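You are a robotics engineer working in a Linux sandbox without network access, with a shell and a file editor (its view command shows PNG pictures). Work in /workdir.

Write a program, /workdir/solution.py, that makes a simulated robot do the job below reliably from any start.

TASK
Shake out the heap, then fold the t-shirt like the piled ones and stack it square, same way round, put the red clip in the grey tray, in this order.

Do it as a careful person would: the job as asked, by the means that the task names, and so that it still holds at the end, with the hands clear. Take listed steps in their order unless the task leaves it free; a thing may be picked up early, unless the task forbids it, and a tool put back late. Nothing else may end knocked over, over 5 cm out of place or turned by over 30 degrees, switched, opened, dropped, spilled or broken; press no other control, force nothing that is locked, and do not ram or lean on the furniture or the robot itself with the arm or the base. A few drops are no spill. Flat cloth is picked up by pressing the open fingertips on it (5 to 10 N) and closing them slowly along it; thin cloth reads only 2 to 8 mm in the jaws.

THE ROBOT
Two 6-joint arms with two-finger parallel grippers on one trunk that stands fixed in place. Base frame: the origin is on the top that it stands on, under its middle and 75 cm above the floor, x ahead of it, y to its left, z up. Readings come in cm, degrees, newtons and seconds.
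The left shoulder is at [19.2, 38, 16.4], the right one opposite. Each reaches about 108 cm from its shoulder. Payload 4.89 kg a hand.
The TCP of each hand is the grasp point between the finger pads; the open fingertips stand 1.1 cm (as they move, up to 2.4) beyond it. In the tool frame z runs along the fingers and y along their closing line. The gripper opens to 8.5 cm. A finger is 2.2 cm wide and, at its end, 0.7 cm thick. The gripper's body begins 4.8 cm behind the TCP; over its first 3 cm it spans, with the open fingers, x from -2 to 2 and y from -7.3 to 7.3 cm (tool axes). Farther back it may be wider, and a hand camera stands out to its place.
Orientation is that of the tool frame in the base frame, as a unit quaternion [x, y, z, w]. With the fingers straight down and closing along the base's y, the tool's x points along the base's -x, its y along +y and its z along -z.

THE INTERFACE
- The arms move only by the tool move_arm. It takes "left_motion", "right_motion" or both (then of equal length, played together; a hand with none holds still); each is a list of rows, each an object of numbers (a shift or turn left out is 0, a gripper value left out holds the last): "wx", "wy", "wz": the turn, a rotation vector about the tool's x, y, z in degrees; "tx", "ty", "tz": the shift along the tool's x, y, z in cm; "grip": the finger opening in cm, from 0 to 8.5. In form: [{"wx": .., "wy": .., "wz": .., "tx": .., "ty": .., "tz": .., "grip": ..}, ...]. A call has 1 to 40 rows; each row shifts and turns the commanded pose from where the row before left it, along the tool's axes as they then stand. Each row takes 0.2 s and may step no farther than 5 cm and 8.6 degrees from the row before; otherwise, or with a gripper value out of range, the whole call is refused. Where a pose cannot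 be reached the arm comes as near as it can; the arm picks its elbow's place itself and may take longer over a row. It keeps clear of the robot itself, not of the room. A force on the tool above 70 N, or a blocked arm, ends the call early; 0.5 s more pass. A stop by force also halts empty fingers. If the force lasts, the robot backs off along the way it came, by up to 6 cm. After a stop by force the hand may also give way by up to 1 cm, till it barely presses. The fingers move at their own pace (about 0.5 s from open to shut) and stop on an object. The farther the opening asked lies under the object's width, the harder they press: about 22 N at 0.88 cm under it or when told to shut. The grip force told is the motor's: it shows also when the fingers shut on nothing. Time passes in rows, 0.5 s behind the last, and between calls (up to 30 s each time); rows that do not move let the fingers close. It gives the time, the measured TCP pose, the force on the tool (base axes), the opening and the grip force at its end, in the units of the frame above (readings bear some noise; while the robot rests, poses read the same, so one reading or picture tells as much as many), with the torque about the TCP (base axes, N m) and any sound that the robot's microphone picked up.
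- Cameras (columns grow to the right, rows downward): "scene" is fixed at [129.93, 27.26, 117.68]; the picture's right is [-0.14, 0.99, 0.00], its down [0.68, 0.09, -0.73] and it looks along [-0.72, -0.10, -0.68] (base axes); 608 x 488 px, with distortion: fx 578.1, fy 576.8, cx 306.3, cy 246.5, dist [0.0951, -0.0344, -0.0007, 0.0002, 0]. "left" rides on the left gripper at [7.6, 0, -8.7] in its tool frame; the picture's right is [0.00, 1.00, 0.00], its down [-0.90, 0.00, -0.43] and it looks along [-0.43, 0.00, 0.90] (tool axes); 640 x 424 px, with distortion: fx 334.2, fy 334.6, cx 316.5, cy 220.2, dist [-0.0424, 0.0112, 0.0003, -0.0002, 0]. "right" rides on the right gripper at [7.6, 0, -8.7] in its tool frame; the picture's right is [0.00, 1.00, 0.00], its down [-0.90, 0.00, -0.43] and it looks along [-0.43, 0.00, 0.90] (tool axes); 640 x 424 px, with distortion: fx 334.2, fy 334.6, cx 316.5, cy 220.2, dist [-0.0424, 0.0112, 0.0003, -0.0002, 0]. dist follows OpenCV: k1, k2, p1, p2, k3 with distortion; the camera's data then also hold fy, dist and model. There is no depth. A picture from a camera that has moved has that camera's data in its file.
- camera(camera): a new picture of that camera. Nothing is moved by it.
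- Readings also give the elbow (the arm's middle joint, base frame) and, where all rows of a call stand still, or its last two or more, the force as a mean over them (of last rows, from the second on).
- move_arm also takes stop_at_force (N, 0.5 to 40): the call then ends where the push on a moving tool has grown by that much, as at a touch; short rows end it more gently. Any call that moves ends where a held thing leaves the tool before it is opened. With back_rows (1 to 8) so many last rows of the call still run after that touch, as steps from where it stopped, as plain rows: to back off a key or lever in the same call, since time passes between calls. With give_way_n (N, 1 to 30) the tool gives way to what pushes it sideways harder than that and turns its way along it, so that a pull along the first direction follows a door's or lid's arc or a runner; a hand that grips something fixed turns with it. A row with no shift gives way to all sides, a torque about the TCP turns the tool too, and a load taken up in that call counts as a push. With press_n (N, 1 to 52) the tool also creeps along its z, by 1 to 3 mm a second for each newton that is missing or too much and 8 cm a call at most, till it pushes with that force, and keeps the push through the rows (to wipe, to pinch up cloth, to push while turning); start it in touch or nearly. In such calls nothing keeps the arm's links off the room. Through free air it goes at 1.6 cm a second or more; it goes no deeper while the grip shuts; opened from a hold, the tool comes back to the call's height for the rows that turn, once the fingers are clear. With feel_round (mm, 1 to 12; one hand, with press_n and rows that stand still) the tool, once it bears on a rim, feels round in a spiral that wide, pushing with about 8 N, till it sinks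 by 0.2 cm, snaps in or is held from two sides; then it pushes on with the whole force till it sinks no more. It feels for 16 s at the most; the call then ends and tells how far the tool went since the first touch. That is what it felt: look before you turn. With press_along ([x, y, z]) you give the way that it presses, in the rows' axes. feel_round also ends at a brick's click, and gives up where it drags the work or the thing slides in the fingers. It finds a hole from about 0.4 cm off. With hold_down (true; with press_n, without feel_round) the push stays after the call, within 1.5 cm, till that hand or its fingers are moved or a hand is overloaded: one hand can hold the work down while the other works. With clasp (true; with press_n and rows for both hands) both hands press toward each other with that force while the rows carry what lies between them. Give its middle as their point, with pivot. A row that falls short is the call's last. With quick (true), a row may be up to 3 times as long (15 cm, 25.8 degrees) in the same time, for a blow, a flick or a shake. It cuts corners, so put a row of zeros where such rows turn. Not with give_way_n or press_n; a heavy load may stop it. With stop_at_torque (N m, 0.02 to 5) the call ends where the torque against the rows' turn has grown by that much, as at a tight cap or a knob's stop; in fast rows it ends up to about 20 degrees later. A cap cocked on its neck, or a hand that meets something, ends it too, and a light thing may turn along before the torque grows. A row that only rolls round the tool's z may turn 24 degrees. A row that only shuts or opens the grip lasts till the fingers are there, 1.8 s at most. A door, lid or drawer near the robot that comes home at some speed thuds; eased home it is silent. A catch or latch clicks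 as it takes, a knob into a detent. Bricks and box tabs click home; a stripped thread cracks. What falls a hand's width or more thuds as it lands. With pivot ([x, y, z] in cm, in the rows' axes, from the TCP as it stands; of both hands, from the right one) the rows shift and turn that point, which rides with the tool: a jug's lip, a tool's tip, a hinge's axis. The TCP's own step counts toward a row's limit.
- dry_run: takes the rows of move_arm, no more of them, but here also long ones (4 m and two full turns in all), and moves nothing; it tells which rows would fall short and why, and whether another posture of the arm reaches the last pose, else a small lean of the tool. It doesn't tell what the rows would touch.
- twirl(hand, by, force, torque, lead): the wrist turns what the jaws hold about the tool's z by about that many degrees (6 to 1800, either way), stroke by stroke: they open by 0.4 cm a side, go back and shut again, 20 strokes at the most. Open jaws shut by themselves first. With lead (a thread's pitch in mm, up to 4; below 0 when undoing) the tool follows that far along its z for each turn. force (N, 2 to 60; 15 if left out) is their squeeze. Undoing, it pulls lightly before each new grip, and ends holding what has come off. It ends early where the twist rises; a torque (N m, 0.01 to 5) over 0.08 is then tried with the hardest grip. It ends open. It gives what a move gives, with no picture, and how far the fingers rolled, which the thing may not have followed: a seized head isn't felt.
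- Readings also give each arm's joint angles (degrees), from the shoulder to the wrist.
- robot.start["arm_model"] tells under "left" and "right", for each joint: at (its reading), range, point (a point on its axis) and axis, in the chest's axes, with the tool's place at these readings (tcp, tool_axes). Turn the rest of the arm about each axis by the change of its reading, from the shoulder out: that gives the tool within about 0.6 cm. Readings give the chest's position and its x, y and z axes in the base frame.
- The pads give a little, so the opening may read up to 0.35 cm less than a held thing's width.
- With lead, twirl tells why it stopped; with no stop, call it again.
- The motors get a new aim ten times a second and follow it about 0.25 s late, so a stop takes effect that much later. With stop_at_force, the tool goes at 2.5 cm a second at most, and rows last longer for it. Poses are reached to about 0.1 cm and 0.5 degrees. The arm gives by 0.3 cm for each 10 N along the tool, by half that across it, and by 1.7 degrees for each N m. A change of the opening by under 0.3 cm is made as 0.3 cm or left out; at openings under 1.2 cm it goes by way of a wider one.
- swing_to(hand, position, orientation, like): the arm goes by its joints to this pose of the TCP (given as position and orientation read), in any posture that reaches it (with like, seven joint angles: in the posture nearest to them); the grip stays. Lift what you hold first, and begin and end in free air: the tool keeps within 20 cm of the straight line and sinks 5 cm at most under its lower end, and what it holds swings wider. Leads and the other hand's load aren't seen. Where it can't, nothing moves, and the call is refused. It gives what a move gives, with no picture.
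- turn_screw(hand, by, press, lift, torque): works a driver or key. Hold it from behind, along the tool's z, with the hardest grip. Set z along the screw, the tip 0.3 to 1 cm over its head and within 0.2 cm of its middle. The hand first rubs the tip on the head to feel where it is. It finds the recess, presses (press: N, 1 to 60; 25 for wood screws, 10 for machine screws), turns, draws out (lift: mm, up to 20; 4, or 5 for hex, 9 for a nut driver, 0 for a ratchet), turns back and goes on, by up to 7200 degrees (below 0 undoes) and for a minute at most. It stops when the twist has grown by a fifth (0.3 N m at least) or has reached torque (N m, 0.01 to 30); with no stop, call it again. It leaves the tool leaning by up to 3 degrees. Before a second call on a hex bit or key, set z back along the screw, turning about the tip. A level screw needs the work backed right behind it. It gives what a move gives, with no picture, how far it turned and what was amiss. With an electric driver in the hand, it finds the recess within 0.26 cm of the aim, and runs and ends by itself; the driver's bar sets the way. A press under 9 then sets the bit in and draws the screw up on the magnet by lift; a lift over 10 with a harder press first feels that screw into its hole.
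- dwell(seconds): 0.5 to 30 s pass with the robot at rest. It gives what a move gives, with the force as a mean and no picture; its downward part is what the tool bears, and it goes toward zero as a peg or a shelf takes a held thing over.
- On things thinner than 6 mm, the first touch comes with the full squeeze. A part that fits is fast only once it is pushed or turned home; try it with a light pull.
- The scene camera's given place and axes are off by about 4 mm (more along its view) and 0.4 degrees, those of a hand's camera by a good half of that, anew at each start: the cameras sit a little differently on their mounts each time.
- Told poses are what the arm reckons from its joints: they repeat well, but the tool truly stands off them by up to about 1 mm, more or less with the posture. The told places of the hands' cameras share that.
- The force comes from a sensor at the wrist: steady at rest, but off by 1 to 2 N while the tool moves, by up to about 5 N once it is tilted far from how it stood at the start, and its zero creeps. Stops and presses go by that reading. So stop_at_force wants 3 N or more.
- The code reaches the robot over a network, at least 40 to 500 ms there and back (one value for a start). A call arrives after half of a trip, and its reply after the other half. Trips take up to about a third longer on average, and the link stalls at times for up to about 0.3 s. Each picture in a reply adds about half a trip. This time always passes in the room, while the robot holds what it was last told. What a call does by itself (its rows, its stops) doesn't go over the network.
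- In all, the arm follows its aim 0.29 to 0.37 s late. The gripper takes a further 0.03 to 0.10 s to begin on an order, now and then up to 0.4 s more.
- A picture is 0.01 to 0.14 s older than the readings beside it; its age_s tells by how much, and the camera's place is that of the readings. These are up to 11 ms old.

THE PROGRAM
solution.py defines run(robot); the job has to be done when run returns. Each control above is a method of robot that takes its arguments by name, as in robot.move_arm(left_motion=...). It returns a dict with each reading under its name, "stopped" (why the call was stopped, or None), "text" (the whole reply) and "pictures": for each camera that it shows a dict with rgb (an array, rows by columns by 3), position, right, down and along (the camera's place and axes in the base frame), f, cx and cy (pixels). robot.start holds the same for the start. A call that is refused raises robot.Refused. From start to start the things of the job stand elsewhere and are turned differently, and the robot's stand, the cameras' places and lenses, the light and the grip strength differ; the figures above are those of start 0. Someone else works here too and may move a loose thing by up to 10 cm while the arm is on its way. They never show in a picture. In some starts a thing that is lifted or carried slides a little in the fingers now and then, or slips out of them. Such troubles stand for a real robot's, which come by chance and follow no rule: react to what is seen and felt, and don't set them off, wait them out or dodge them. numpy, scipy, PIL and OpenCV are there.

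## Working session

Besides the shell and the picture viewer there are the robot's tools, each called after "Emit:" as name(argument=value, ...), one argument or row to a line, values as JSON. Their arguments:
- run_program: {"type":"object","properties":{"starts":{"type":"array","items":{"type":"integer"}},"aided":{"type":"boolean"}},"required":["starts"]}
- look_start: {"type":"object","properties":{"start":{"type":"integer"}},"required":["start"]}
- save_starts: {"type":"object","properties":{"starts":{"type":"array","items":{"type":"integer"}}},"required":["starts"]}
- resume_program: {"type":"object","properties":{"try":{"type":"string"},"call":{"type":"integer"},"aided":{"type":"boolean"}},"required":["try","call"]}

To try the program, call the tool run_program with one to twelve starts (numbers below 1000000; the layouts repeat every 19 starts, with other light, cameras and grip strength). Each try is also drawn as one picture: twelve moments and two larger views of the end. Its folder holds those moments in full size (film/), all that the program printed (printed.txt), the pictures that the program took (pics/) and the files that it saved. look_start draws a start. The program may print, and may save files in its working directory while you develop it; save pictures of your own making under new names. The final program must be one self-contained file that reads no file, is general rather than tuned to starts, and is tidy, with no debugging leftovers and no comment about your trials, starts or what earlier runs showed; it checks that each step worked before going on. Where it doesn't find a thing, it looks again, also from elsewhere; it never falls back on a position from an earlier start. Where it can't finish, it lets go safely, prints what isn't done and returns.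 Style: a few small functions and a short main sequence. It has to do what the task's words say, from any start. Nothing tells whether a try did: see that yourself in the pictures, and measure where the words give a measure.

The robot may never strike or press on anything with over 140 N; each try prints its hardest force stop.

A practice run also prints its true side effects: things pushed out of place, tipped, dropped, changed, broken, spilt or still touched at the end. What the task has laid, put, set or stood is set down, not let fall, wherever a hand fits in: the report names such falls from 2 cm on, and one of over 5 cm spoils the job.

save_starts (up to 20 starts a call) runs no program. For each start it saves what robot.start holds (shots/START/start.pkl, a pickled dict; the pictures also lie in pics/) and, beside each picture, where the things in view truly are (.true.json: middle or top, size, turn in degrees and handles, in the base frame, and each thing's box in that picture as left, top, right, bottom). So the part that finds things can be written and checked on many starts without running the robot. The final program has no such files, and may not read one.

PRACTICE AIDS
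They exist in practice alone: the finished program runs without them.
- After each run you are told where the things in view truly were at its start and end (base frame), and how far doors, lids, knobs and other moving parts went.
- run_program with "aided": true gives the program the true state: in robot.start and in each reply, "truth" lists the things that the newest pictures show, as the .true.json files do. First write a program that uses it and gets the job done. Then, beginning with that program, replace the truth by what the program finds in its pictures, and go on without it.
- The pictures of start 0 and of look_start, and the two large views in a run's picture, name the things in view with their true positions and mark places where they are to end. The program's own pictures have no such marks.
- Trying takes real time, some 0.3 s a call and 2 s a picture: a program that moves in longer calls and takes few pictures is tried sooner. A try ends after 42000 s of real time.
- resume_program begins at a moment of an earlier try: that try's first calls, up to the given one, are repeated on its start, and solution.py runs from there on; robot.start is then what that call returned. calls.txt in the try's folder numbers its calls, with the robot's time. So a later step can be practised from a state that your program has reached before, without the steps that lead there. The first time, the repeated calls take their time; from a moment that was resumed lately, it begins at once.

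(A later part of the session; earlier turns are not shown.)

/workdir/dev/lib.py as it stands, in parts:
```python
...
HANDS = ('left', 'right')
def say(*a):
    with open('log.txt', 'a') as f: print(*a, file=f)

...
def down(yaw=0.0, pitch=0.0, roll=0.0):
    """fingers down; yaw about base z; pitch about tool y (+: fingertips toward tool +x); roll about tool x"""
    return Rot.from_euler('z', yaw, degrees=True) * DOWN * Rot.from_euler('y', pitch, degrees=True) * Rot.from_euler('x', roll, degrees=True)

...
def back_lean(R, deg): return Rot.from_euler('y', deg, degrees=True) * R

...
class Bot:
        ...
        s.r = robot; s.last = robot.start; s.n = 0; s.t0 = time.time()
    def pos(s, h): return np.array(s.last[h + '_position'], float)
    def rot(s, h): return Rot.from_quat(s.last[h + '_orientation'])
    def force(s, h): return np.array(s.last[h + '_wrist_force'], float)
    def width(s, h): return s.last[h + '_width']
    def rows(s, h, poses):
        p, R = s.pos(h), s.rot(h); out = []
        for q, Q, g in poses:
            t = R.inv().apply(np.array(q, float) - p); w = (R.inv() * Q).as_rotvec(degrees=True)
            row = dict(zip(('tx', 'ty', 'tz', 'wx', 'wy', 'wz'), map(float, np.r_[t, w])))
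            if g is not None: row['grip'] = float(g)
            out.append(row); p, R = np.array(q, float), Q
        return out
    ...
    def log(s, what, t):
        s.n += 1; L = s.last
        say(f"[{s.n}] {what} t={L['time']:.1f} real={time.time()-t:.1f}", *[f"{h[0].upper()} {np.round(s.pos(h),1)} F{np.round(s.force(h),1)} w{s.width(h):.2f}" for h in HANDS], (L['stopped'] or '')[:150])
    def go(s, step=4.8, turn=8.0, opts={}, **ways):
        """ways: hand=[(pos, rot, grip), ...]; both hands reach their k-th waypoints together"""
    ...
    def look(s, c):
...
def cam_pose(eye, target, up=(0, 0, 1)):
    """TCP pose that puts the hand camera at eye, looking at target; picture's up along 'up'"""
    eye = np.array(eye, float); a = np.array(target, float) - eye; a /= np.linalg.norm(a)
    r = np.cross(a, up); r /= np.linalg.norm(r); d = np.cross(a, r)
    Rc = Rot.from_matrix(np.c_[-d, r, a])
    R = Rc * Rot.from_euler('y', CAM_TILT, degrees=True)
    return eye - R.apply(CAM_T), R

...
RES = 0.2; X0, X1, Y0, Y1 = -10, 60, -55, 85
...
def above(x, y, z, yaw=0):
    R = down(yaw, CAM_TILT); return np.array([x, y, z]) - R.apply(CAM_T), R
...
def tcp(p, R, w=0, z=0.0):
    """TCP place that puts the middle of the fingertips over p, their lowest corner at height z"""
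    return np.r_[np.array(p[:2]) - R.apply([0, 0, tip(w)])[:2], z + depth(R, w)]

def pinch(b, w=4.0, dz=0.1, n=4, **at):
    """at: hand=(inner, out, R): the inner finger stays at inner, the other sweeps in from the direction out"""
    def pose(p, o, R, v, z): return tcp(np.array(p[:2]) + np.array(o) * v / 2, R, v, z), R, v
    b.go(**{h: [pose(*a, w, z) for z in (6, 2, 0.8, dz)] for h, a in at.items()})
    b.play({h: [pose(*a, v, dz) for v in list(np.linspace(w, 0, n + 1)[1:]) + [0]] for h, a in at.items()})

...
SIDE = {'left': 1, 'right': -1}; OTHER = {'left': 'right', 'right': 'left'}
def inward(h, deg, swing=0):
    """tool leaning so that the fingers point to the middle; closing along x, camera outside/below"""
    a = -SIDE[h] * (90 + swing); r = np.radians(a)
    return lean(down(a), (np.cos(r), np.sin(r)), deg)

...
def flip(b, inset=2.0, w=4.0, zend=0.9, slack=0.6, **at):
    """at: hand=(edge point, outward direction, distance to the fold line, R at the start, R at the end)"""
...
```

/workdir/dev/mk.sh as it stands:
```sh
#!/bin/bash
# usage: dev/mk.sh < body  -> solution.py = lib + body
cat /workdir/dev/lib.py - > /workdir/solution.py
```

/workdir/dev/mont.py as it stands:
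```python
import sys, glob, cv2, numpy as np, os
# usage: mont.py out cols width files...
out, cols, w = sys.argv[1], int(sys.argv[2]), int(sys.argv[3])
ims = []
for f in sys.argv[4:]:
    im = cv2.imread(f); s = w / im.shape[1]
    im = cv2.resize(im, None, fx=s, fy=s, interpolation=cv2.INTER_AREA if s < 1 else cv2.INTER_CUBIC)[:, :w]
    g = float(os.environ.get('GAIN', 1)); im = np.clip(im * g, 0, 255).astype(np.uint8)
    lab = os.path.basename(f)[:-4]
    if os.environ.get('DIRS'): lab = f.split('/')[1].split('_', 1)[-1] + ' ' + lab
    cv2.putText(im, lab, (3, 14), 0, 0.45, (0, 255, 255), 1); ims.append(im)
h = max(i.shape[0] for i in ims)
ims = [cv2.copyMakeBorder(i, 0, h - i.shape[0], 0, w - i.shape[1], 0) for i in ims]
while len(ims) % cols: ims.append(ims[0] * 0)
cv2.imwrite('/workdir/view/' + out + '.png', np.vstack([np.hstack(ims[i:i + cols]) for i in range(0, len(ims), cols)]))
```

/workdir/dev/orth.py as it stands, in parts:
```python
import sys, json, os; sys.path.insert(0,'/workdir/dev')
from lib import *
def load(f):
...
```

View /workdir/view/a.png

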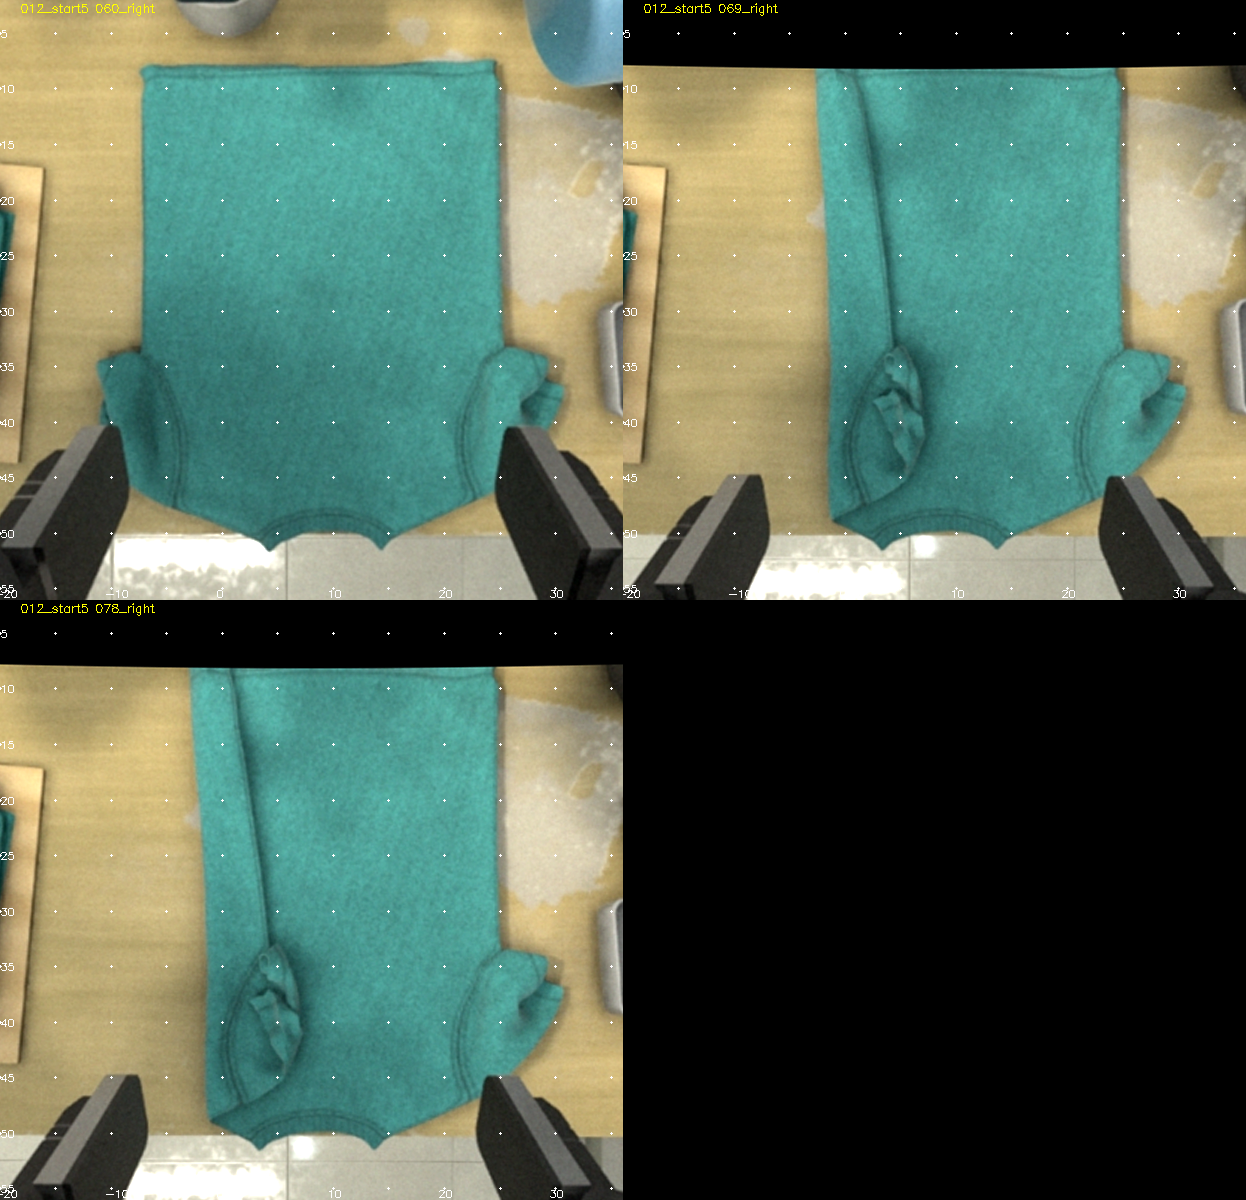

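View /workdir/view/b.png

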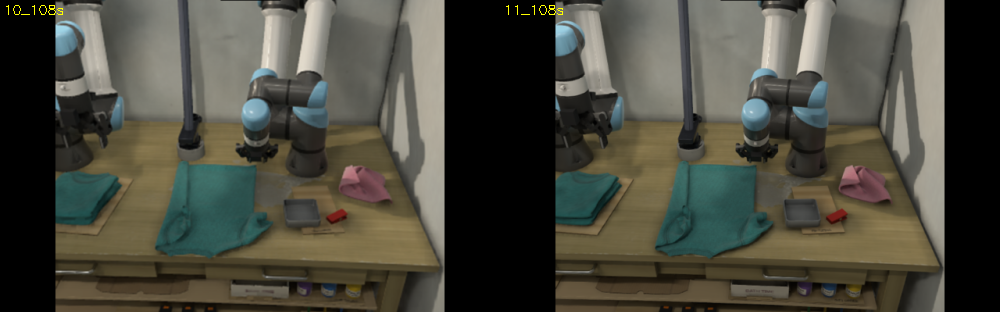

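```bash
cd /workdir
dev/mk.sh <<'EOF'

def run(robot):
    b = Bot(robot)
    b.go(left=((40, 25, 20), inward('left', 20)), right=((40, -10, 20), inward('right', 20)))
    def test(c, yaw, s, l, bl=0):
        T = Rot.from_euler('z', yaw, degrees=True); m = {}
        for h in HANDS:
            R = back_lean(T * inward(h, l), bl); p = np.array(c, float) + T.apply([0, SIDE[h] * s, 0])
            m[h + '_motion'] = b.rows(h, [(p + T.apply([0, SIDE[h] * 5, 5]), R, 4), (p, R, 4)])
        t = robot.dry_run(**m)['text']
        return 'ok' if 'every row is in reach' in t else t[t.find('row'):][:110].replace('\n', ' ')
    for c, yaw in (((49, 8, 2.6), 0), ((9, 8, 2.6), 0), ((9, 13, 2.6), 10), ((28, 8, 20), 0), ((18, -30, 7), 0), ((44, -30, 28), 0), ((19, -33, 7), 20), ((38, -24, 28), 20), ((17, -9, 7), -30), ((38, -22, 28), -30)):
        for l in (0, 5, 10, 15, 20, 25):
            r = test(c, yaw, 7.3, l)
            if r == 'ok' or l == 25: say(c, yaw, l, r); break
EOF
```

```text
(no output)
```

Emit:
resume_program(
  try="010_start5",
  call=43,
)

```text
start 5: the program ran to its end; ended at 85 s after 31 calls; force stops 0; side effects: none; picture: runs/013_start5/film.png
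truly, at the start (base frame, cm): teal t-shirt middle [26.9, 10.1, 3.7], its own corners (two of the hem, then the upper outer ends) [[18.9, 10.1, 0.2], [26.3, 11.3, 0.1], [31.8, 0.7, 0.1], [21.5, 18.3, 0.1]], the middle of its top edge [35.2, 8.8, 0.5], 19% lying open; red clip middle [34.6, 49.0, 1.6], turned 120.0 degrees; grey tray top [34.0, 38.6, 1.0], turned 4.0 degrees; clip tray middle [34.0, 38.6, 2.0], turned 4.0 degrees; returns board middle [29.6, 43.5, 0.3], turned 97.0 degrees; washcloth middle [17.0, 59.8, 2.2], its own corners [[18.1, 64.6, 0.3], [10.9, 55.8, 0.3], [20.4, 57.7, 3.9], [26.3, 66.8, 0.3]], 28% lying open; folded teal t-shirt middle [28.8, -29.5, 3.7], turned 86.0 degrees; folded teal t-shirt middle [28.9, -28.3, 1.6], turned 84.0 degrees; stock board middle [29.5, -29.1, 0.3], turned 85.0 degrees
truly, at the end (base frame, cm): teal t-shirt middle [30.3, 8.7, 0.5], its own corners (two of the hem, then the upper outer ends) [[8.4, -7.9, 0.4], [7.6, 24.5, 0.7], [37.6, 30.0, 0.1], [38.5, -11.1, 0.1]], the middle of its top edge [50.0, 9.1, 0.5], 93% lying open; red clip middle [34.6, 49.0, 1.6], turned 120.0 degrees; grey tray top [34.0, 38.6, 1.0], turned 4.0 degrees; clip tray middle [34.0, 38.6, 2.0], turned 4.0 degrees; folded teal t-shirt middle [28.8, -29.5, 3.7], turned 86.0 degrees; folded teal t-shirt middle [28.9, -28.3, 1.6], turned 84.0 degrees; returns board middle [29.6, 43.5, 0.3], turned 97.0 degrees; stock board middle [29.5, -29.1, 0.3], turned 85.0 degrees; right drawer of the table middle [30.2, 34.0, -9.5], slid to 0.0 (shut 0.0, open 31.0); left drawer of the table middle [30.2, -26.0, -9.5], slid to 0.0 (shut 0.0, open 31.0); purple jar middle [39.8, 40.8, -21.8], turned 27.0 degrees
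truly, parts that move: right drawer of the table slides from 0 (shut) to 310 (open) mm: 0 at the start, 0 to 0 on the way, 0 at the end; left drawer of the table slides from 0 (shut) to 310 (open) mm: 0 at the start, 0 to 0 on the way, 0 at the end
```

```bash
cd /workdir && cat runs/013_start5/log.txt | cut -c1-250
```

```text
[1] move t=81.7 real=3.1 L [40. 25. 20.] F[-0.5 -0.1  1.1] w3.00 R [ 40.  -10.   20.1] F[ 0.4 -1.3  0.6] w8.53 
(49, 8, 2.6) 0 0 ok
(9, 8, 2.6) 0 25 row 1, 2 (row 1: the arm would meet the robot's body; short by 15.7 cm and 2.0 degrees; no clear posture reach
(9, 13, 2.6) 10 25 row 1, 2 (row 1: the arm would meet the robot's body; short by 19.5 cm and 7.0 degrees; no clear posture reach
(28, 8, 20) 0 0 ok
(18, -30, 7) 0 25 row 2 (row 2: the arm would meet the other arm; short by 1.6 cm and 0.0 degrees; another posture of the arm re
(44, -30, 28) 0 0 ok
(19, -33, 7) 20 25 row 1, 2 (row 1: the arm would meet the other arm; short by 2.4 cm and 1.0 degrees; no clear posture reaches t
(38, -24, 28) 20 0 ok
(17, -9, 7) -30 0 ok
(38, -22, 28) -30 0 ok
```

```bash
cd /workdir && dev/mk.sh <<'EOF'

def run(robot):
    b = Bot(robot)
    V = down(0)
    def view():
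        b.go(right=(*above(35, 8, 48, 0), 8.5)); b.look('right')
    b.go(right=((31, -10, 15), V))
    flip(b, right=((30.5, -7.1), (0, -1), 6.9, V, V))
    b.go(right=((35, -20, 25), V), left=[((40, 35, 25), down(-40)), ((32, 26, 15), V)])
    flip(b, left=((30.5, 25.1), (0, 1), 6.9, V, V))
    b.go(left=((45, 42, 25), down(-45)))
    view(); b.look('scene')
EOF
```

```text
(no output)
```

Emit:
resume_program(
  try="010_start5",
  call=43,
)

```text
start 5: the program ran to its end; ended at 104 s after 14 calls; force stops 0; side effects: none; picture: runs/014_start5/film.png
truly, at the start (base frame, cm): teal t-shirt middle [26.9, 10.1, 3.7], its own corners (two of the hem, then the upper outer ends) [[18.9, 10.1, 0.2], [26.3, 11.3, 0.1], [31.8, 0.7, 0.1], [21.5, 18.3, 0.1]], the middle of its top edge [35.2, 8.8, 0.5], 19% lying open; red clip middle [34.6, 49.0, 1.6], turned 120.0 degrees; grey tray top [34.0, 38.6, 1.0], turned 4.0 degrees; clip tray middle [34.0, 38.6, 2.0], turned 4.0 degrees; returns board middle [29.6, 43.5, 0.3], turned 97.0 degrees; washcloth middle [17.0, 59.8, 2.2], its own corners [[18.1, 64.6, 0.3], [10.9, 55.8, 0.3], [20.4, 57.7, 3.9], [26.3, 66.8, 0.3]], 28% lying open; folded teal t-shirt middle [28.8, -29.5, 3.7], turned 86.0 degrees; folded teal t-shirt middle [28.9, -28.3, 1.6], turned 84.0 degrees; stock board middle [29.5, -29.1, 0.3], turned 85.0 degrees
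truly, at the end (base frame, cm): teal t-shirt middle [29.8, 8.8, 0.9], its own corners (two of the hem, then the upper outer ends) [[11.2, -5.6, 0.2], [11.0, 23.8, 1.2], [33.8, 25.3, 1.0], [32.3, -7.4, 0.1]], the middle of its top edge [49.8, 8.7, 0.4], 70% lying open; red clip middle [34.6, 49.0, 1.6], turned 120.0 degrees; grey tray top [34.0, 38.6, 1.0], turned 4.0 degrees; clip tray middle [34.0, 38.6, 2.0], turned 4.0 degrees; returns board middle [29.6, 43.5, 0.3], turned 97.0 degrees; right drawer of the table middle [30.2, 34.0, -9.5], slid to 0.0 (shut 0.0, open 31.0); washcloth middle [17.0, 59.8, 2.2], its own corners [[18.1, 64.6, 0.3], [10.9, 55.8, 0.3], [20.4, 57.7, 3.9], [26.3, 66.8, 0.3]], 28% lying open
truly, parts that move: right drawer of the table slides from 0 (shut) to 310 (open) mm: 0 at the start, 0 to 0 on the way, 0 at the end; left drawer of the table slides from 0 (shut) to 310 (open) mm: 0 at the start, 0 to 0 on the way, 0 at the end; brown mailer front wall turns from 90 (shut) to 0 (open) degrees: 0 at the start, 0 to 0 on the way, 0 at the end; brown mailer right outer wall turns from 90 (shut) to 0 (open) degrees: -0 at the start, -0 to -0 on the way, -0 at the end; brown mailer right front ear turns from 90 (shut) to 0 (open) degrees: -0 at the start, -0 to -0 on the way, -0 at the end; brown mailer left outer wall turns from 90 (shut) to 0 (open) degrees: -0 at the start, -0 to -0 on the way, -0 at the end; brown mailer right wall top turns from 90 (shut) to 0 (open) degrees: 0 at the start, 0 to 0 on the way, 0 at the end; brown mailer right inner wall turns from 90 (shut) to 0 (open) degrees: 0 at the start, 0 to 0 on the way, 0 at the end
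```

```bash
cd /workdir && R=runs/014_start5; cat $R/log.txt | cut -c1-200 && python3 dev/orth.py 1 2 56 -20 36 0.09 0.3 $(ls $R/pics/*right.png | tail -1) && python3 dev/mont.py b 2 620 view/a.png $(ls $R/pics/*scene.png | tail -1)
```

```text
[1] move t=80.4 real=2.3 L [47.9 40.  25.1] F[ 0.  -0.1 -0.2] w3.00 R [ 31.  -10.1  15.1] F[ 0.9 -0.6 -1.8] w8.53 
[2] move t=82.2 real=9.3 L [47.9 40.1 25.1] F[-0.2  0.  -0.1] w3.00 R [30.5 -7.1  2.5] F[-0.2 -1.3  2.2] w4.05 
[3] move t=84.0 real=30.8 L [47.9 40.1 25.1] F[-0.2 -0.2 -0.1] w3.00 R [30.6 -5.1  2.6] F[ 0.  -2.7  5. ] w0.27 
[4] move t=86.2 real=39.5 L [47.9 40.1 25.1] F[-0.3  0.  -0.2] w3.00 R [30.4  4.1  3.3] F[ 0.8 -0.2  0.3] w0.27 
[5] move t=88.1 real=29.1 L [47.9 40.  25.1] F[-0.1 -0.2  0.1] w3.00 R [30.4  4.1 11.3] F[-0.5 -0.4 -0.6] w3.00 
[6] move t=91.3 real=3.6 L [32.  26.  15.1] F[0.3 0.5 0.2] w3.00 R [ 34.9 -20.   25. ] F[ 0.  -0.5 -1.5] w3.00 
[7] move t=93.1 real=12.0 L [30.5 25.1  2.5] F[-0.9  0.9  5.1] w4.05 R [ 34.9 -20.   25. ] F[ 0.1 -0.3 -1.5] w3.00 
[8] move t=94.9 real=36.6 L [30.6 23.2  2.7] F[0.9 1.4 3.9] w0.24 R [ 34.9 -20.   25. ] F[ 0.  -0.4 -1.5] w3.00 
[9] move t=97.1 real=37.7 L [30.4 13.8  3.2] F[0.3 0.3 1.2] w0.24 R [ 34.9 -20.   25. ] F[ 0.  -0.6 -1.3] w3.00 
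[10] move t=98.9 real=30.1 L [30.4 13.8 11.2] F[ 0.   0.  -0.4] w3.05 R [ 34.9 -20.   25. ] F[ 0.  -0.5 -1.4] w3.00 
[11] move t=101.3 real=4.0 L [45.  42.  24.9] F[ 0.2  0.2 -0.5] w3.05 R [ 34.9 -20.   25. ] F[ 0.1 -0.4 -1.6] w3.00 
[12] move t=103.5 real=2.2 L [45.  42.  24.9] F[-0.2 -0.1 -0.5] w3.05 R [38.2  8.  36.8] F[ 0.8 -2.  -0.3] w8.48 
[13] cam right t=103.5 real=1.3 L [45.  42.  24.9] F[-0.2 -0.1 -0.5] w3.05 R [38.2  8.  36.8] F[ 0.8 -2.  -0.3] w8.48 
[14] cam scene t=103.5 real=0.9 L [45.  42.  24.9] F[-0.2 -0.1 -0.5] w3.05 R [38.2  8.  36.8] F[ 0.8 -2.  -0.3] w8.48 
```

View /workdir/view/b.png

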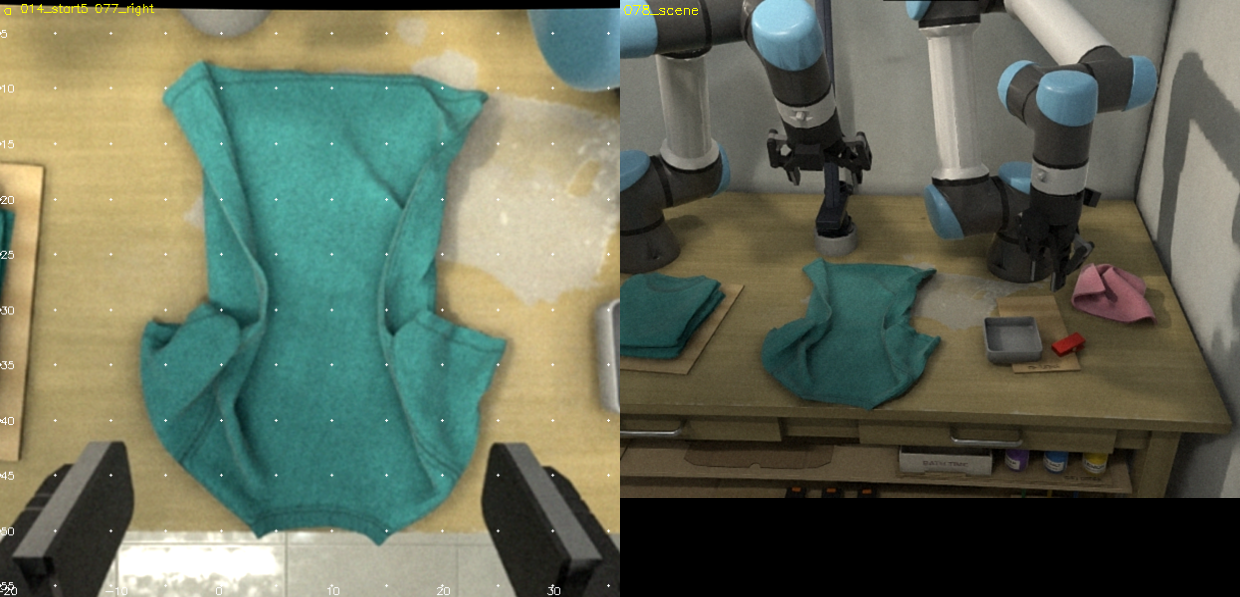

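```bash
cd /workdir && cat >> dev/lib.py <<'EOF'

def release(b, *hands, w=3.0):
    b.go(**{h: [(b.pos(h) + (0, 0, z), None, g) for z, g in ((0.3, w / 2), (0.6, w), (1.2, w), (8, w))] for h in hands})

def flip2(b, h, e, o, R, way, inset=2.0, w=4.0, step=4.8):
    """way: (inward travel, travel along +x, height) from the pinch"""
    o = np.array(o, float); p = np.array(e) - inset * o
    pinch(b, w=w, **{h: (p, o, R)})
    b.go(**{h: [(tcp(p - i * o + (x, 0), R, 0, z), R, 0) for i, x, z in way]}, step=step)
    release(b, h)
EOF
dev/mk.sh <<'EOF'

def run(robot):
    b = Bot(robot)
    V = down(0)
    def view():
        b.go(right=(*above(35, 8, 48, 0), 8.5)); b.look('right')
    b.go(right=(*cam_pose((48, -20, 20), (38, -9, 1), up=(0, 1, 0)), 8.5), left=(*cam_pose((44, 38, 21), (38, 27, 1), up=(0, -1, 0)), 8.5))
    b.look('right'); b.look('left')
    b.go(right=((38, -10, 15), V), left=((45, 38, 25), down(-20)))
    flip2(b, 'right', (38, -11), (0, -1), V, [(0, 0, 3), (2, 0, 7), (6, -0.5, 10), (11, -1, 10), (16, -1.5, 7), (19, -2, 3.5), (20, -2, 1.5)])
    b.go(right=((35, -20, 25), V), left=((38, 28, 15), V))
    flip2(b, 'left', (37, 30), (0, 1), V, [(0.5, 0, 3), (3, 0, 7), (7, 0, 9), (12, -0.5, 9), (16, -1, 6.5), (19, -1.5, 3.5), (20, -1.5, 2)])
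    b.go(left=((45, 42, 25), down(-45)))
    view(); b.look('scene')
EOF
```

```text
(no output)
```

Emit:
resume_program(
  try="010_start5",
  call=43,
)

```text
start 5: the program crashed; ended at 81 s after 1 calls; force stops 0; side effects: none; picture: runs/015_start5/film.png
truly, at the start (base frame, cm): teal t-shirt middle [26.9, 10.1, 3.7], its own corners (two of the hem, then the upper outer ends) [[18.9, 10.1, 0.2], [26.3, 11.3, 0.1], [31.8, 0.7, 0.1], [21.5, 18.3, 0.1]], the middle of its top edge [35.2, 8.8, 0.5], 19% lying open; red clip middle [34.6, 49.0, 1.6], turned 120.0 degrees; grey tray top [34.0, 38.6, 1.0], turned 4.0 degrees; clip tray middle [34.0, 38.6, 2.0], turned 4.0 degrees; returns board middle [29.6, 43.5, 0.3], turned 97.0 degrees; washcloth middle [17.0, 59.8, 2.2], its own corners [[18.1, 64.6, 0.3], [10.9, 55.8, 0.3], [20.4, 57.7, 3.9], [26.3, 66.8, 0.3]], 28% lying open; folded teal t-shirt middle [28.8, -29.5, 3.7], turned 86.0 degrees; folded teal t-shirt middle [28.9, -28.3, 1.6], turned 84.0 degrees; stock board middle [29.5, -29.1, 0.3], turned 85.0 degrees
truly, at the end (base frame, cm): teal t-shirt middle [30.3, 8.7, 0.5], its own corners (two of the hem, then the upper outer ends) [[8.4, -7.9, 0.4], [7.6, 24.5, 0.7], [37.6, 30.0, 0.1], [38.5, -11.1, 0.1]], the middle of its top edge [50.0, 9.1, 0.5], 93% lying open; red clip middle [34.6, 49.0, 1.6], turned 120.0 degrees; grey tray top [34.0, 38.6, 1.0], turned 4.0 degrees; clip tray middle [34.0, 38.6, 2.0], turned 4.0 degrees; returns board middle [29.6, 43.5, 0.3], turned 97.0 degrees; right drawer of the table middle [30.2, 34.0, -9.5], slid to 0.0 (shut 0.0, open 31.0); folded teal t-shirt middle [28.8, -29.5, 3.7], turned 86.0 degrees; folded teal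 t-shirt middle [28.9, -28.3, 1.6], turned 84.0 degrees; stock board middle [29.5, -29.1, 0.3], turned 85.0 degrees; washcloth middle [17.0, 59.8, 2.2], its own corners [[18.1, 64.6, 0.3], [10.9, 55.8, 0.3], [20.4, 57.7, 3.9], [26.3, 66.8, 0.3]], 28% lying open; purple jar middle [39.8, 40.8, -21.8], turned 27.0 degrees; blue jar middle [39.8, 48.3, -21.8], turned 52.0 degrees; left drawer of the table middle [30.2, -26.0, -9.5], slid to 0.0 (shut 0.0, open 31.0)
truly, parts that move: right drawer of the table slides from 0 (shut) to 310 (open) mm: 0 at the start, 0 to 0 on the way, 0 at the end; left drawer of the table slides from 0 (shut) to 310 (open) mm: 0 at the start, 0 to 0 on the way, 0 at the end
Traceback (most recent call last):
  File "solution.py", line 268, in run
    b.go(right=(*cam_pose((48, -20, 20), (38, -9, 1), up=(0, 1, 0)), 8.5), left=(*cam_pose((44, 38, 21), (38, 27, 1), up=(0, -1, 0)), 8.5))
    ~~~~^^^^^^^^^^^^^^^^^^^^^^^^^^^^^^^^^^^^^^^^^^^^^^^^^^^^^^^^^^^^^^^^^^^^^^^^^^^^^^^^^^^^^^^^^^^^^^^^^^^^^^^^^^^^^^^^^^^^^^^^^^^^^^^^^^^
  File "solution.py", line 137, in go
    if np.linalg.norm(s.pos(h) - cur[h][0]) > 1.5 and not opts: raise RuntimeError(f'short {h} {cur[h][0]} ' + s.last['text'][-400:])
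                                                                ^^^^^^^^^^^^^^^^^^^^^^^^^^^^^^^^^^^^^^^^^^^^^^^^^^^^^^^^^^^^^^^^^^^^^
RuntimeError: short right [ 42.7274536  -17.69931026   9.98216185] ght_ft_torque: [0.14, 0.03, -0.11]
right_width: 8.53
right_grasp_force: 0.0
right_joint angles: [19.9, 10.2, 0.0, 91.9, 72.4, 58.8, 51.1]
right_elbow: [12.89, -38.82, 58.2]
left joints allow a turn about the tool's z of: [0.0, -350.0]
right joints allow a turn about the tool's z of: [120.0, -220.0]
chest position: [-0.01, 0.01, 16.41]
chest axes: [[1.0, 0.0, 0.0], [0.0, 1.0, 0.0], [0.0, 0.0, 1.0]]
```

```bash
cd /workdir && R=runs/015_start5; cat $R/log.txt | cut -c1-200 && python3 dev/orth.py 1 2 56 -20 36 0.09 0.3 $(ls $R/pics/*right.png | tail -1) && GAIN=1.3 python3 dev/mont.py b 2 620 $(ls $R/pics/*right.png | tail -2 | head -1) $R/pics/*left.png view/a.png $(ls $R/pics/*scene.png | tail -1)
```

```text
[1] move t=80.8 real=2.6 L [45.5 38.3 19.8] F[-1.7 -0.8  0.7] w8.53 R [38.8 -2.5 27.1] F[ 1.  -1.6  0.6] w8.53 ls: cannot access 'runs/015_start5/pics/*scene.png': No such file or directory
[ WARN:0@0.022] global loadsave.cpp:275 findDecoder imread_('runs/015_start5/pics/*left.png'): can't open/read file: check file path/integrity
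Traceback (most recent call last):
  File "/workdir/dev/mont.py", line 6, in <module>
    im = cv2.imread(f); s = w / im.shape[1]
                                ^^^^^^^^
AttributeError: 'NoneType' object has no attribute 'shape'
```

View /workdir/view/b.png

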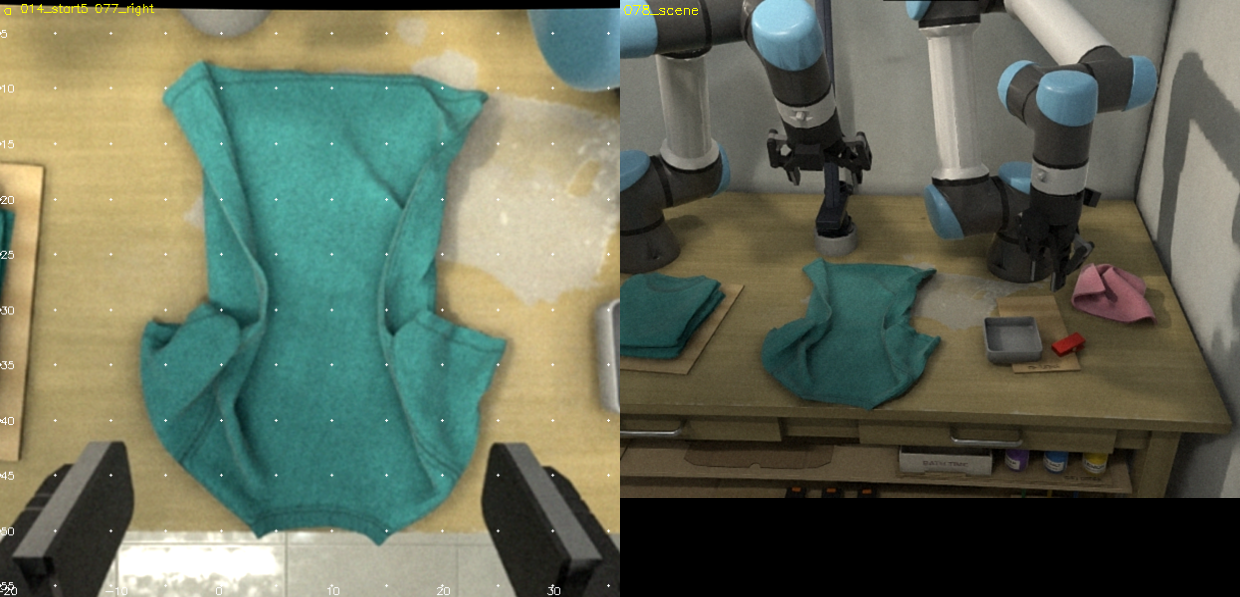

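```bash
cd /workdir && cp dev/lib.py dev/lib_old.py && cat > dev/core.py <<'EOF'
import cv2
import numpy as np
from scipy.spatial.transform import Rotation as Rot

HANDS = ('left', 'right')
SIDE = {'left': 1, 'right': -1}
OTHER = {'left': 'right', 'right': 'left'}
BASE = {'left': np.array([6.0, 42.0]), 'right': np.array([6.0, -42.0])}
DOWN = Rot.from_quat([0, 1, 0, 0])
TIP = 2.47                      # shut fingertips beyond the TCP
EYE = np.array([7.6, 0, -8.7])  # hand camera in the tool frame
EYE_TILT = 25.5


class Trouble(Exception):
    """A step did not work."""


def unit(deg):
    return np.array([np.cos(np.radians(deg)), np.sin(np.radians(deg))])


def heading(v):
    return float(np.degrees(np.arctan2(v[1], v[0])))


def norm(v):
    return float(np.linalg.norm(v))


# ---------------------------------------------------------------- arms

def pose(xy, z, yaw, lean=(0, 0), grip=np.nan):
    """Fingertip place, yaw, the way the fingers point off the vertical (degrees), opening."""
    return np.array([xy[0], xy[1], z, yaw, lean[0], lean[1], grip], float)


def rotation(q):
    return Rot.from_rotvec([q[5], -q[4], 0], degrees=True) * Rot.from_euler('z', q[3], degrees=True) * DOWN


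def tool(q):
    R = rotation(q)
    return q[:3] - R.apply([0, 0, TIP]), R


def touching(xy, z, yaw, lean, grip):
    """The pose in which the lowest corner of the fingertips is at height z."""
    q = pose(xy, 0, yaw, lean, grip)
    short = TIP - np.interp(grip, [2, 3, 4, 5, 7, 8.5], [2.47, 2.42, 2.3, 2.14, 1.68, 1.13])
    corners = [(i * 1.1, j * (grip / 2 + 0.7), -short) for i in (-1, 1) for j in (-1, 1)]
    q[2] = z - rotation(q).apply(corners)[:, 2].min()
    return q


def overhead(xy, z, yaw=0):
    """The pose in which the hand camera looks straight down from (xy, z)."""
    q = pose(xy, z, yaw, -EYE_TILT * unit(yaw), 8.5)
    q[:3] += rotation(q).apply([0, 0, TIP] - EYE)
    return q


def elbow_room(hand, q):
    """Below zero where the elbow would come near the wall behind, or the wrist near the shoulder."""
    p, R = tool(q)
    mirror = np.array([1, -SIDE[hand], 1])
    z = R.apply([0, 0, 1]) * mirror
    d = p * mirror - 24.2 * z - (6, -42, 16.4)
    r = np.hypot(d[0], d[1])
    if r < 14:
        return -1
    u = np.r_[unit(heading(d) - np.degrees(np.arcsin(13.3 / r))), 0]
    n = np.array([-u[1], u[0], 0])
    a = np.cross(z, n)
    w = d - 10 * a / norm(a)
    span = np.hypot(w @ u, w[2])
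    if span < 17:
        return -1
    rise = np.arctan2(w[2], w @ u) + np.arccos(min(1, (42.5 ** 2 + span ** 2 - 39.2 ** 2) / (85 * span)))
    return 27.5 + 42.5 * np.cos(rise) * u[0] + min(-4 * n[0], 18 * n[0]) - 6.2 * abs(u[0])


def leaned(hand, q, deg):
    """The pose with the fingers pointing that much more toward the arm's base."""
    return q + np.r_[0, 0, 0, 0, deg * unit(heading(BASE[hand] - q[:2])), 0]


def lean_needed(hand, q):
    return next((deg for deg in range(0, 50, 2) if elbow_room(hand, leaned(hand, q, deg)) >= 0), 50)


def keep_clear(hand, path):
    """Leans the tool, smoothly, wherever the elbow needs room."""
    i = np.arange(len(path))
    need = (np.array([lean_needed(hand, q) for q in path]) - 5 * abs(i[:, None] - i)).max(1)
    return [leaned(hand, q, deg) for q, deg in zip(path, need)]


def subdivide(paths, step, turn):
    """Splits the legs of the hands' paths, all at the same moments, into short rows."""
    out = {h: path[:1] for h, path in paths.items()}
    for k in range(1, len(next(iter(paths.values())))):
        legs = [(tool(path[k - 1]), tool(path[k]), path[k] - path[k - 1]) for path in paths.values()]
        n = max(max(norm(b[0] - a[0]) / step, (abs(d[3]) + norm(d[4:6])) / turn) for a, b, d in legs)
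        n = max(1, int(np.ceil(n)))
        for h, path in paths.items():
            out[h] += [np.r_[path[k - 1][:6] + (path[k] - path[k - 1])[:6] * (i + 1) / n, path[k][6]] for i in range(n)]
    return out


def row(a, b, grip):
    shift = a[1].inv().apply(b[0] - a[0])
    turn = (a[1].inv() * b[1]).as_rotvec(degrees=True)
    out = dict(zip(('tx', 'ty', 'tz', 'wx', 'wy', 'wz'), map(float, np.r_[shift, turn])))
    return out if np.isnan(grip) else dict(out, grip=float(grip))


class Arms:
    def __init__(self, robot):
        self.robot, self.last = robot, robot.start
        self.aim = {h: self.measured(h) for h in HANDS}

    def measured(self, hand):
        R = Rot.from_quat(self.last[hand + '_orientation'])
        z = R.apply([0, 0, 1])
        lean = np.degrees(np.arccos(np.clip(-z[2], -1, 1))) * unit(heading(z))
        x = (Rot.from_rotvec([-lean[1], lean[0], 0], degrees=True) * R).apply([-1, 0, 0])
        joints = self.last[hand + '_joint angles']
        near = joints[0] - joints[6]
        p = self.last[hand + '_position'] + TIP * z
        return pose(p, p[2], near + (heading(x) - near + 180) % 360 - 180, lean)

    def at(self, hand, by=(0, 0, 0), grip=np.nan):
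        return np.r_[self.aim[hand][:3] + by, self.aim[hand][3:6], grip]

    def width(self, hand):
        return self.last[hand + '_width']

    def force(self, hand):
        return np.array(self.last[hand + '_wrist_force'], float)

    def go(self, step=4.6, turn=8.0, options=None, **ways):
        """Moves through the waypoints; both hands reach their k-th waypoints together."""
        ways = {h: [self.aim[h]] + (list(w) if np.ndim(w) == 2 else [w]) for h, w in ways.items()}
        count = max(map(len, ways.values()))
        paths = subdivide({h: w + w[-1:] * (count - len(w)) for h, w in ways.items()}, step, turn)
        paths = {h: path[:1] + keep_clear(h, path[1:]) for h, path in paths.items()}
        self.play(subdivide(paths, step + 0.3, turn + 0.4), **(options or {}))

    def play(self, paths, **options):
        rows = {h: [row(tool(a), tool(b), b[6]) for a, b in zip(path, path[1:])] for h, path in paths.items()}
        count = len(next(iter(rows.values())))
        for first in range(0, count, 40):
            self.last = self.robot.move_arm(**{h + '_motion': r[first:first + 40] for h, r in rows.items()}, **options)
            self.aim.update({h: path[min(first + 40, count)] for h, path in paths.items()})
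            off = max(norm(self.measured(h)[:3] - self.aim[h][:3]) for h in paths)
            if self.last['stopped'] or 'out of reach' in self.last['text'] or off > 1.5:
                self.aim = {h: self.measured(h) for h in HANDS}
                if not (self.last['stopped'] and 'stop_at_force' in options):
                    raise Trouble(self.last['stopped'] or 'an arm fell short')
                return

    def look(self, camera):
        self.last = self.robot.camera(camera=camera)
        return Picture(self.last['pictures'][camera])


# ---------------------------------------------------------------- pictures

class Picture:
    def __init__(self, p):
        self.rgb, self.eye = p['rgb'], np.array(p['position'], float)
        self.axes = np.array([p['right'], p['down'], p['along']], float)
        self.K = np.array([[p['f'], 0, p['cx']], [0, p.get('fy', p['f']), p['cy']], [0, 0, 1]])
        self.dist = np.array(p.get('dist', np.zeros(5)), float)

    def project(self, points):
        c = (np.asarray(points, float) - self.eye) @ self.axes.T
        x, y = np.moveaxis(c[..., :2] / np.maximum(c[..., 2:], 1e-3), -1, 0)
        r2 = np.minimum(x * x + y * y, 2.0)
        k1, k2, p1, p2, k3 = self.dist
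        g = 1 + r2 * (k1 + r2 * (k2 + r2 * k3))
        u = x * g + 2 * p1 * x * y + p2 * (r2 + 2 * x * x)
        v = y * g + p1 * (r2 + 2 * y * y) + 2 * p2 * x * y
        return np.stack([u, v], -1) * self.K.diagonal()[:2] + self.K[:2, 2]

    def rays(self, pixels):
        n = cv2.undistortPoints(np.asarray(pixels, float).reshape(-1, 1, 2), self.K, self.dist).reshape(-1, 2)
        d = np.c_[n, np.ones(len(n))] @ self.axes
        return d / np.linalg.norm(d, axis=1, keepdims=True)

    def on_plane(self, pixels, z):
        d = self.rays(pixels)
        return (self.eye + d * (z - self.eye[2]) / d[:, 2:])[:, :2]

    def sample(self, xy, z):
        """The colours at a grid of places at height z."""
        uv = self.project(np.dstack([xy, np.full(xy.shape[:2], z)])).astype(np.float32)
        return cv2.remap(self.rgb, uv[..., 0], uv[..., 1], cv2.INTER_CUBIC)


def teal(rgb):
    r, g, b = np.moveaxis(cv2.GaussianBlur(rgb.astype(np.float32), (0, 0), 0.8), -1, 0)
    return (g - r > 0.2 * (g + r) + 2) & (b < 1.22 * g + 2) & (b > 0.6 * g)

EOF
cat > dev/debug.py <<'EOF'

import time
def say(*a):
    with open('log.txt', 'a') as f: print(*a, file=f)

class Logged:
    def __init__(s, r): s.r, s.start, s.n = r, r.start, 0
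    def __getattr__(s, name):
        def call(**kw):
            t = time.time(); L = getattr(s.r, name)(**kw); s.n += 1
            if 'left_position' not in L: say(f'[{s.n}] {name}', L['text'][:150]); return L
            hs = [h for h in HANDS if h + '_motion' in kw]
            bad = [l for l in L['text'].split('\n') if 'out of reach' in l]
            say(f"[{s.n}] {kw.get('camera', name[:4])} t={L['time']:.0f} ({time.time()-t:.0f}s)", *[f"{h[0].upper()} {np.round(L[h+'_position'],1)} F{np.round(L[h+'_wrist_force'],0)} w{L[h+'_width']:.2f}" for h in hs], (L['stopped'] or '')[:150], *bad)
            if name == 'camera':
                for th in L.get('truth', []):
                    if th.get('name') == 'teal t-shirt': say('   ', {k: th[k] for k in ('own_corners', 'neck', 'lies_open', 'top_z')})
            return L
        return call
EOF
cat > dev/mk.sh <<'EOF'
#!/bin/bash
# usage: dev/mk.sh [parts...] < body  -> solution.py = core + parts + debug + body
cd /workdir/dev; cat core.py "$@" debug.py - > /workdir/solution.py
EOF
cat > dev/grip.py <<'EOF'

def pinch(arms, opening=4.0, z=0.1, **at):
    """at: hand=(place of the inner finger, direction of the outer one, yaw, lean)."""
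    def finger_pose(inner, out, yaw, lean, grip, height):
        return touching(np.array(inner) + np.array(out) * grip / 2, height, yaw, lean, grip)
    arms.go(**{h: [finger_pose(*a, opening, z + up) for up in (6, 2, 0.7, 0)] for h, a in at.items()})
    arms.go(**{h: [finger_pose(*a, opening * f, z) for f in (0.75, 0.5, 0.25, 0, 0)] for h, a in at.items()})


def release(arms, *hands, opening=3.0):
    arms.go(**{h: [arms.at(h, (0, 0, up), opening * f) for up, f in ((0.3, 0.5), (0.6, 1), (1.2, 1), (8, 1))] for h in hands})

EOF
cat > dev/see.sh <<'EOF'
#!/bin/bash
# see.sh RUN n : log + last n right-camera orthos + last scene picture
cd /workdir; R=runs/$1; cut -c1-${W:-170} $R/log.txt | tail -${T:-40}; rm -f view/a.png view/b.png
python3 dev/orth.py ${2:-1} ${BOX:-2 56 -20 36} ${RES:-0.1} ${Z:-0.3} $(ls $R/pics/*right.png | tail -${2:-1})
EOF
chmod +x dev/see.sh; sed -i 's/from lib import \*/from lib_old import */' dev/orth.py
dev/mk.sh grip.py <<'EOF'

def flip(a, h, e, o, way, inset=2.0, yaw=0, step=4.6):
    o = np.array(o, float); p = np.array(e) - inset * o
    pinch(a, **{h: (p, o, yaw, (0, 0))})
    a.go(**{h: [pose(p - i * o + (x, 0), z, yaw) for i, x, z in way]}, step=step)
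    release(a, h)

def run(robot):
    a = Arms(Logged(robot))
    a.go(right=overhead((38, -12), 22), left=overhead((38, 29), 22))
    a.look('right'); a.look('left')
    a.go(right=pose((38, -10), 13, 0), left=pose((45, 38), 22, 0))
    flip(a, 'right', (38, -11), (0, -1), [(0, 0, 3), (2, 0, 7), (6, -0.5, 10), (11, -1, 10), (16, -1.5, 7), (19, -2, 3.5), (20, -2, 1.5)])
    a.go(right=pose((35, -20), 22, 0), left=pose((38, 28), 13, 0))
    flip(a, 'left', (37, 30), (0, 1), [(0.5, 0, 3), (3, 0, 7), (7, 0, 9), (12, -0.5, 9), (16, -1, 6.5), (19, -1.5, 3.5), (20, -1.5, 2)])
    a.go(left=pose((45, 42), 22, -45), right=overhead((35, 8), 48))
    a.look('right'); a.look('scene')
EOF
```

```text
(no output)
```

Emit:
resume_program(
  try="010_start5",
  call=43,
)

```text
start 5: the program ran to its end; ended at 106 s after 16 calls; force stops 0; side effects: none; picture: runs/016_start5/film.png
truly, at the start (base frame, cm): teal t-shirt middle [26.9, 10.1, 3.7], its own corners (two of the hem, then the upper outer ends) [[18.9, 10.1, 0.2], [26.3, 11.3, 0.1], [31.8, 0.7, 0.1], [21.5, 18.3, 0.1]], the middle of its top edge [35.2, 8.8, 0.5], 19% lying open; red clip middle [34.6, 49.0, 1.6], turned 120.0 degrees; grey tray top [34.0, 38.6, 1.0], turned 4.0 degrees; clip tray middle [34.0, 38.6, 2.0], turned 4.0 degrees; returns board middle [29.6, 43.5, 0.3], turned 97.0 degrees; washcloth middle [17.0, 59.8, 2.2], its own corners [[18.1, 64.6, 0.3], [10.9, 55.8, 0.3], [20.4, 57.7, 3.9], [26.3, 66.8, 0.3]], 28% lying open; folded teal t-shirt middle [28.8, -29.5, 3.7], turned 86.0 degrees; folded teal t-shirt middle [28.9, -28.3, 1.6], turned 84.0 degrees; stock board middle [29.5, -29.1, 0.3], turned 85.0 degrees
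truly, at the end (base frame, cm): teal t-shirt middle [29.9, 9.2, 0.9], its own corners (two of the hem, then the upper outer ends) [[12.8, -6.2, 0.2], [7.1, 17.7, 1.7], [36.0, 8.8, 2.6], [36.7, 7.8, 1.8]], the middle of its top edge [49.9, 8.8, 0.2], 56% lying open; red clip middle [34.6, 49.0, 1.6], turned 120.0 degrees; grey tray top [34.0, 38.6, 1.0], turned 4.0 degrees; clip tray middle [34.0, 38.6, 2.0], turned 4.0 degrees; returns board middle [29.6, 43.5, 0.3], turned 97.0 degrees; right drawer of the table middle [30.2, 34.0, -9.5], slid to 0.0 (shut 0.0, open 31.0); washcloth middle [17.0, 59.8, 2.2], its own corners [[18.1, 64.6, 0.3], [10.9, 55.8, 0.3], [20.4, 57.7, 3.9], [26.3, 66.8, 0.3]], 28% lying open
truly, parts that move: right drawer of the table slides from 0 (shut) to 310 (open) mm: 0 at the start, 0 to 0 on the way, 0 at the end; left drawer of the table slides from 0 (shut) to 310 (open) mm: 0 at the start, 0 to 0 on the way, 0 at the end; brown mailer front wall turns from 90 (shut) to 0 (open) degrees: 0 at the start, 0 to 0 on the way, 0 at the end; brown mailer left front ear turns from 90 (shut) to 0 (open) degrees: -0 at the start, -0 to -0 on the way, -0 at the end; brown mailer right front ear turns from 90 (shut) to 0 (open) degrees: -0 at the start, -0 to -0 on the way, -0 at the end; brown mailer right outer wall turns from 90 (shut) to 0 (open) degrees: -0 at the start, -0 to -0 on the way, -0 at the end; brown mailer left outer wall turns from 90 (shut) to 0 (open) degrees: -0 at the start, -0 to -0 on the way, -0 at the end; brown mailer right wall top turns from 90 (shut) to 0 (open) degrees: 0 at the start, 0 to 0 on the way, 0 at the end
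```

```bash
cd /workdir && R=runs/016_start5; dev/see.sh 016_start5 && GAIN=1.3 python3 dev/mont.py b 2 560 $(ls $R/pics/*right.png | tail -2 | head -1) $R/pics/*left.png view/a.png $(ls $R/pics/*scene.png | tail -1)
```

```text
[1] move t=82 (3s) L [41.2 29.  10.9] F[1. 0. 0.] w8.53 R [ 41.  -12.2  11. ] F[ 1. -1. -0.] w8.53 
[2] camera taken
[3] camera taken
[4] move t=84 (1s) L [45.  38.  24.5] F[-0. -0. -1.] w8.53 R [ 38.  -10.1  15.6] F[ 1. -0. -1.] w8.53 
[5] move t=86 (15s) R [ 38.1 -11.1   2.8] F[ 0. -0.  5.] w4.05 
[6] move t=88 (30s) R [38.1 -9.2  3. ] F[ 2. -3.  6.] w0.35 
[7] move t=91 (41s) R [36.1 10.8  4. ] F[-0. -1. -0.] w0.32 
[8] move t=92 (19s) R [36.1 10.9 12. ] F[ 0. -1. -1.] w3.00 
[9] move t=95 (4s) L [38.  27.9 15.6] F[1. 0. 0.] w8.53 R [ 35.  -20.1  24.6] F[ 1. -1. -1.] w3.00 
[10] move t=97 (8s) L [37.  29.9  2.6] F[-1.  1.  8.] w4.08 
[11] move t=98 (26s) L [37.  28.   2.8] F[0. 2. 6.] w0.35 
[12] move t=101 (36s) L [35.5  8.   4.6] F[0. 0. 1.] w0.35 
[13] move t=103 (14s) L [35.5  8.  12.6] F[ 0.  1. -1.] w2.97 
[14] move t=106 (2s) L [44.9 42.  24.4] F[-0.  0. -0.] w2.97 R [38.1  8.  36.9] F[ 1. -1.  0.] w8.53 
[15] camera taken
[16] camera taken
```

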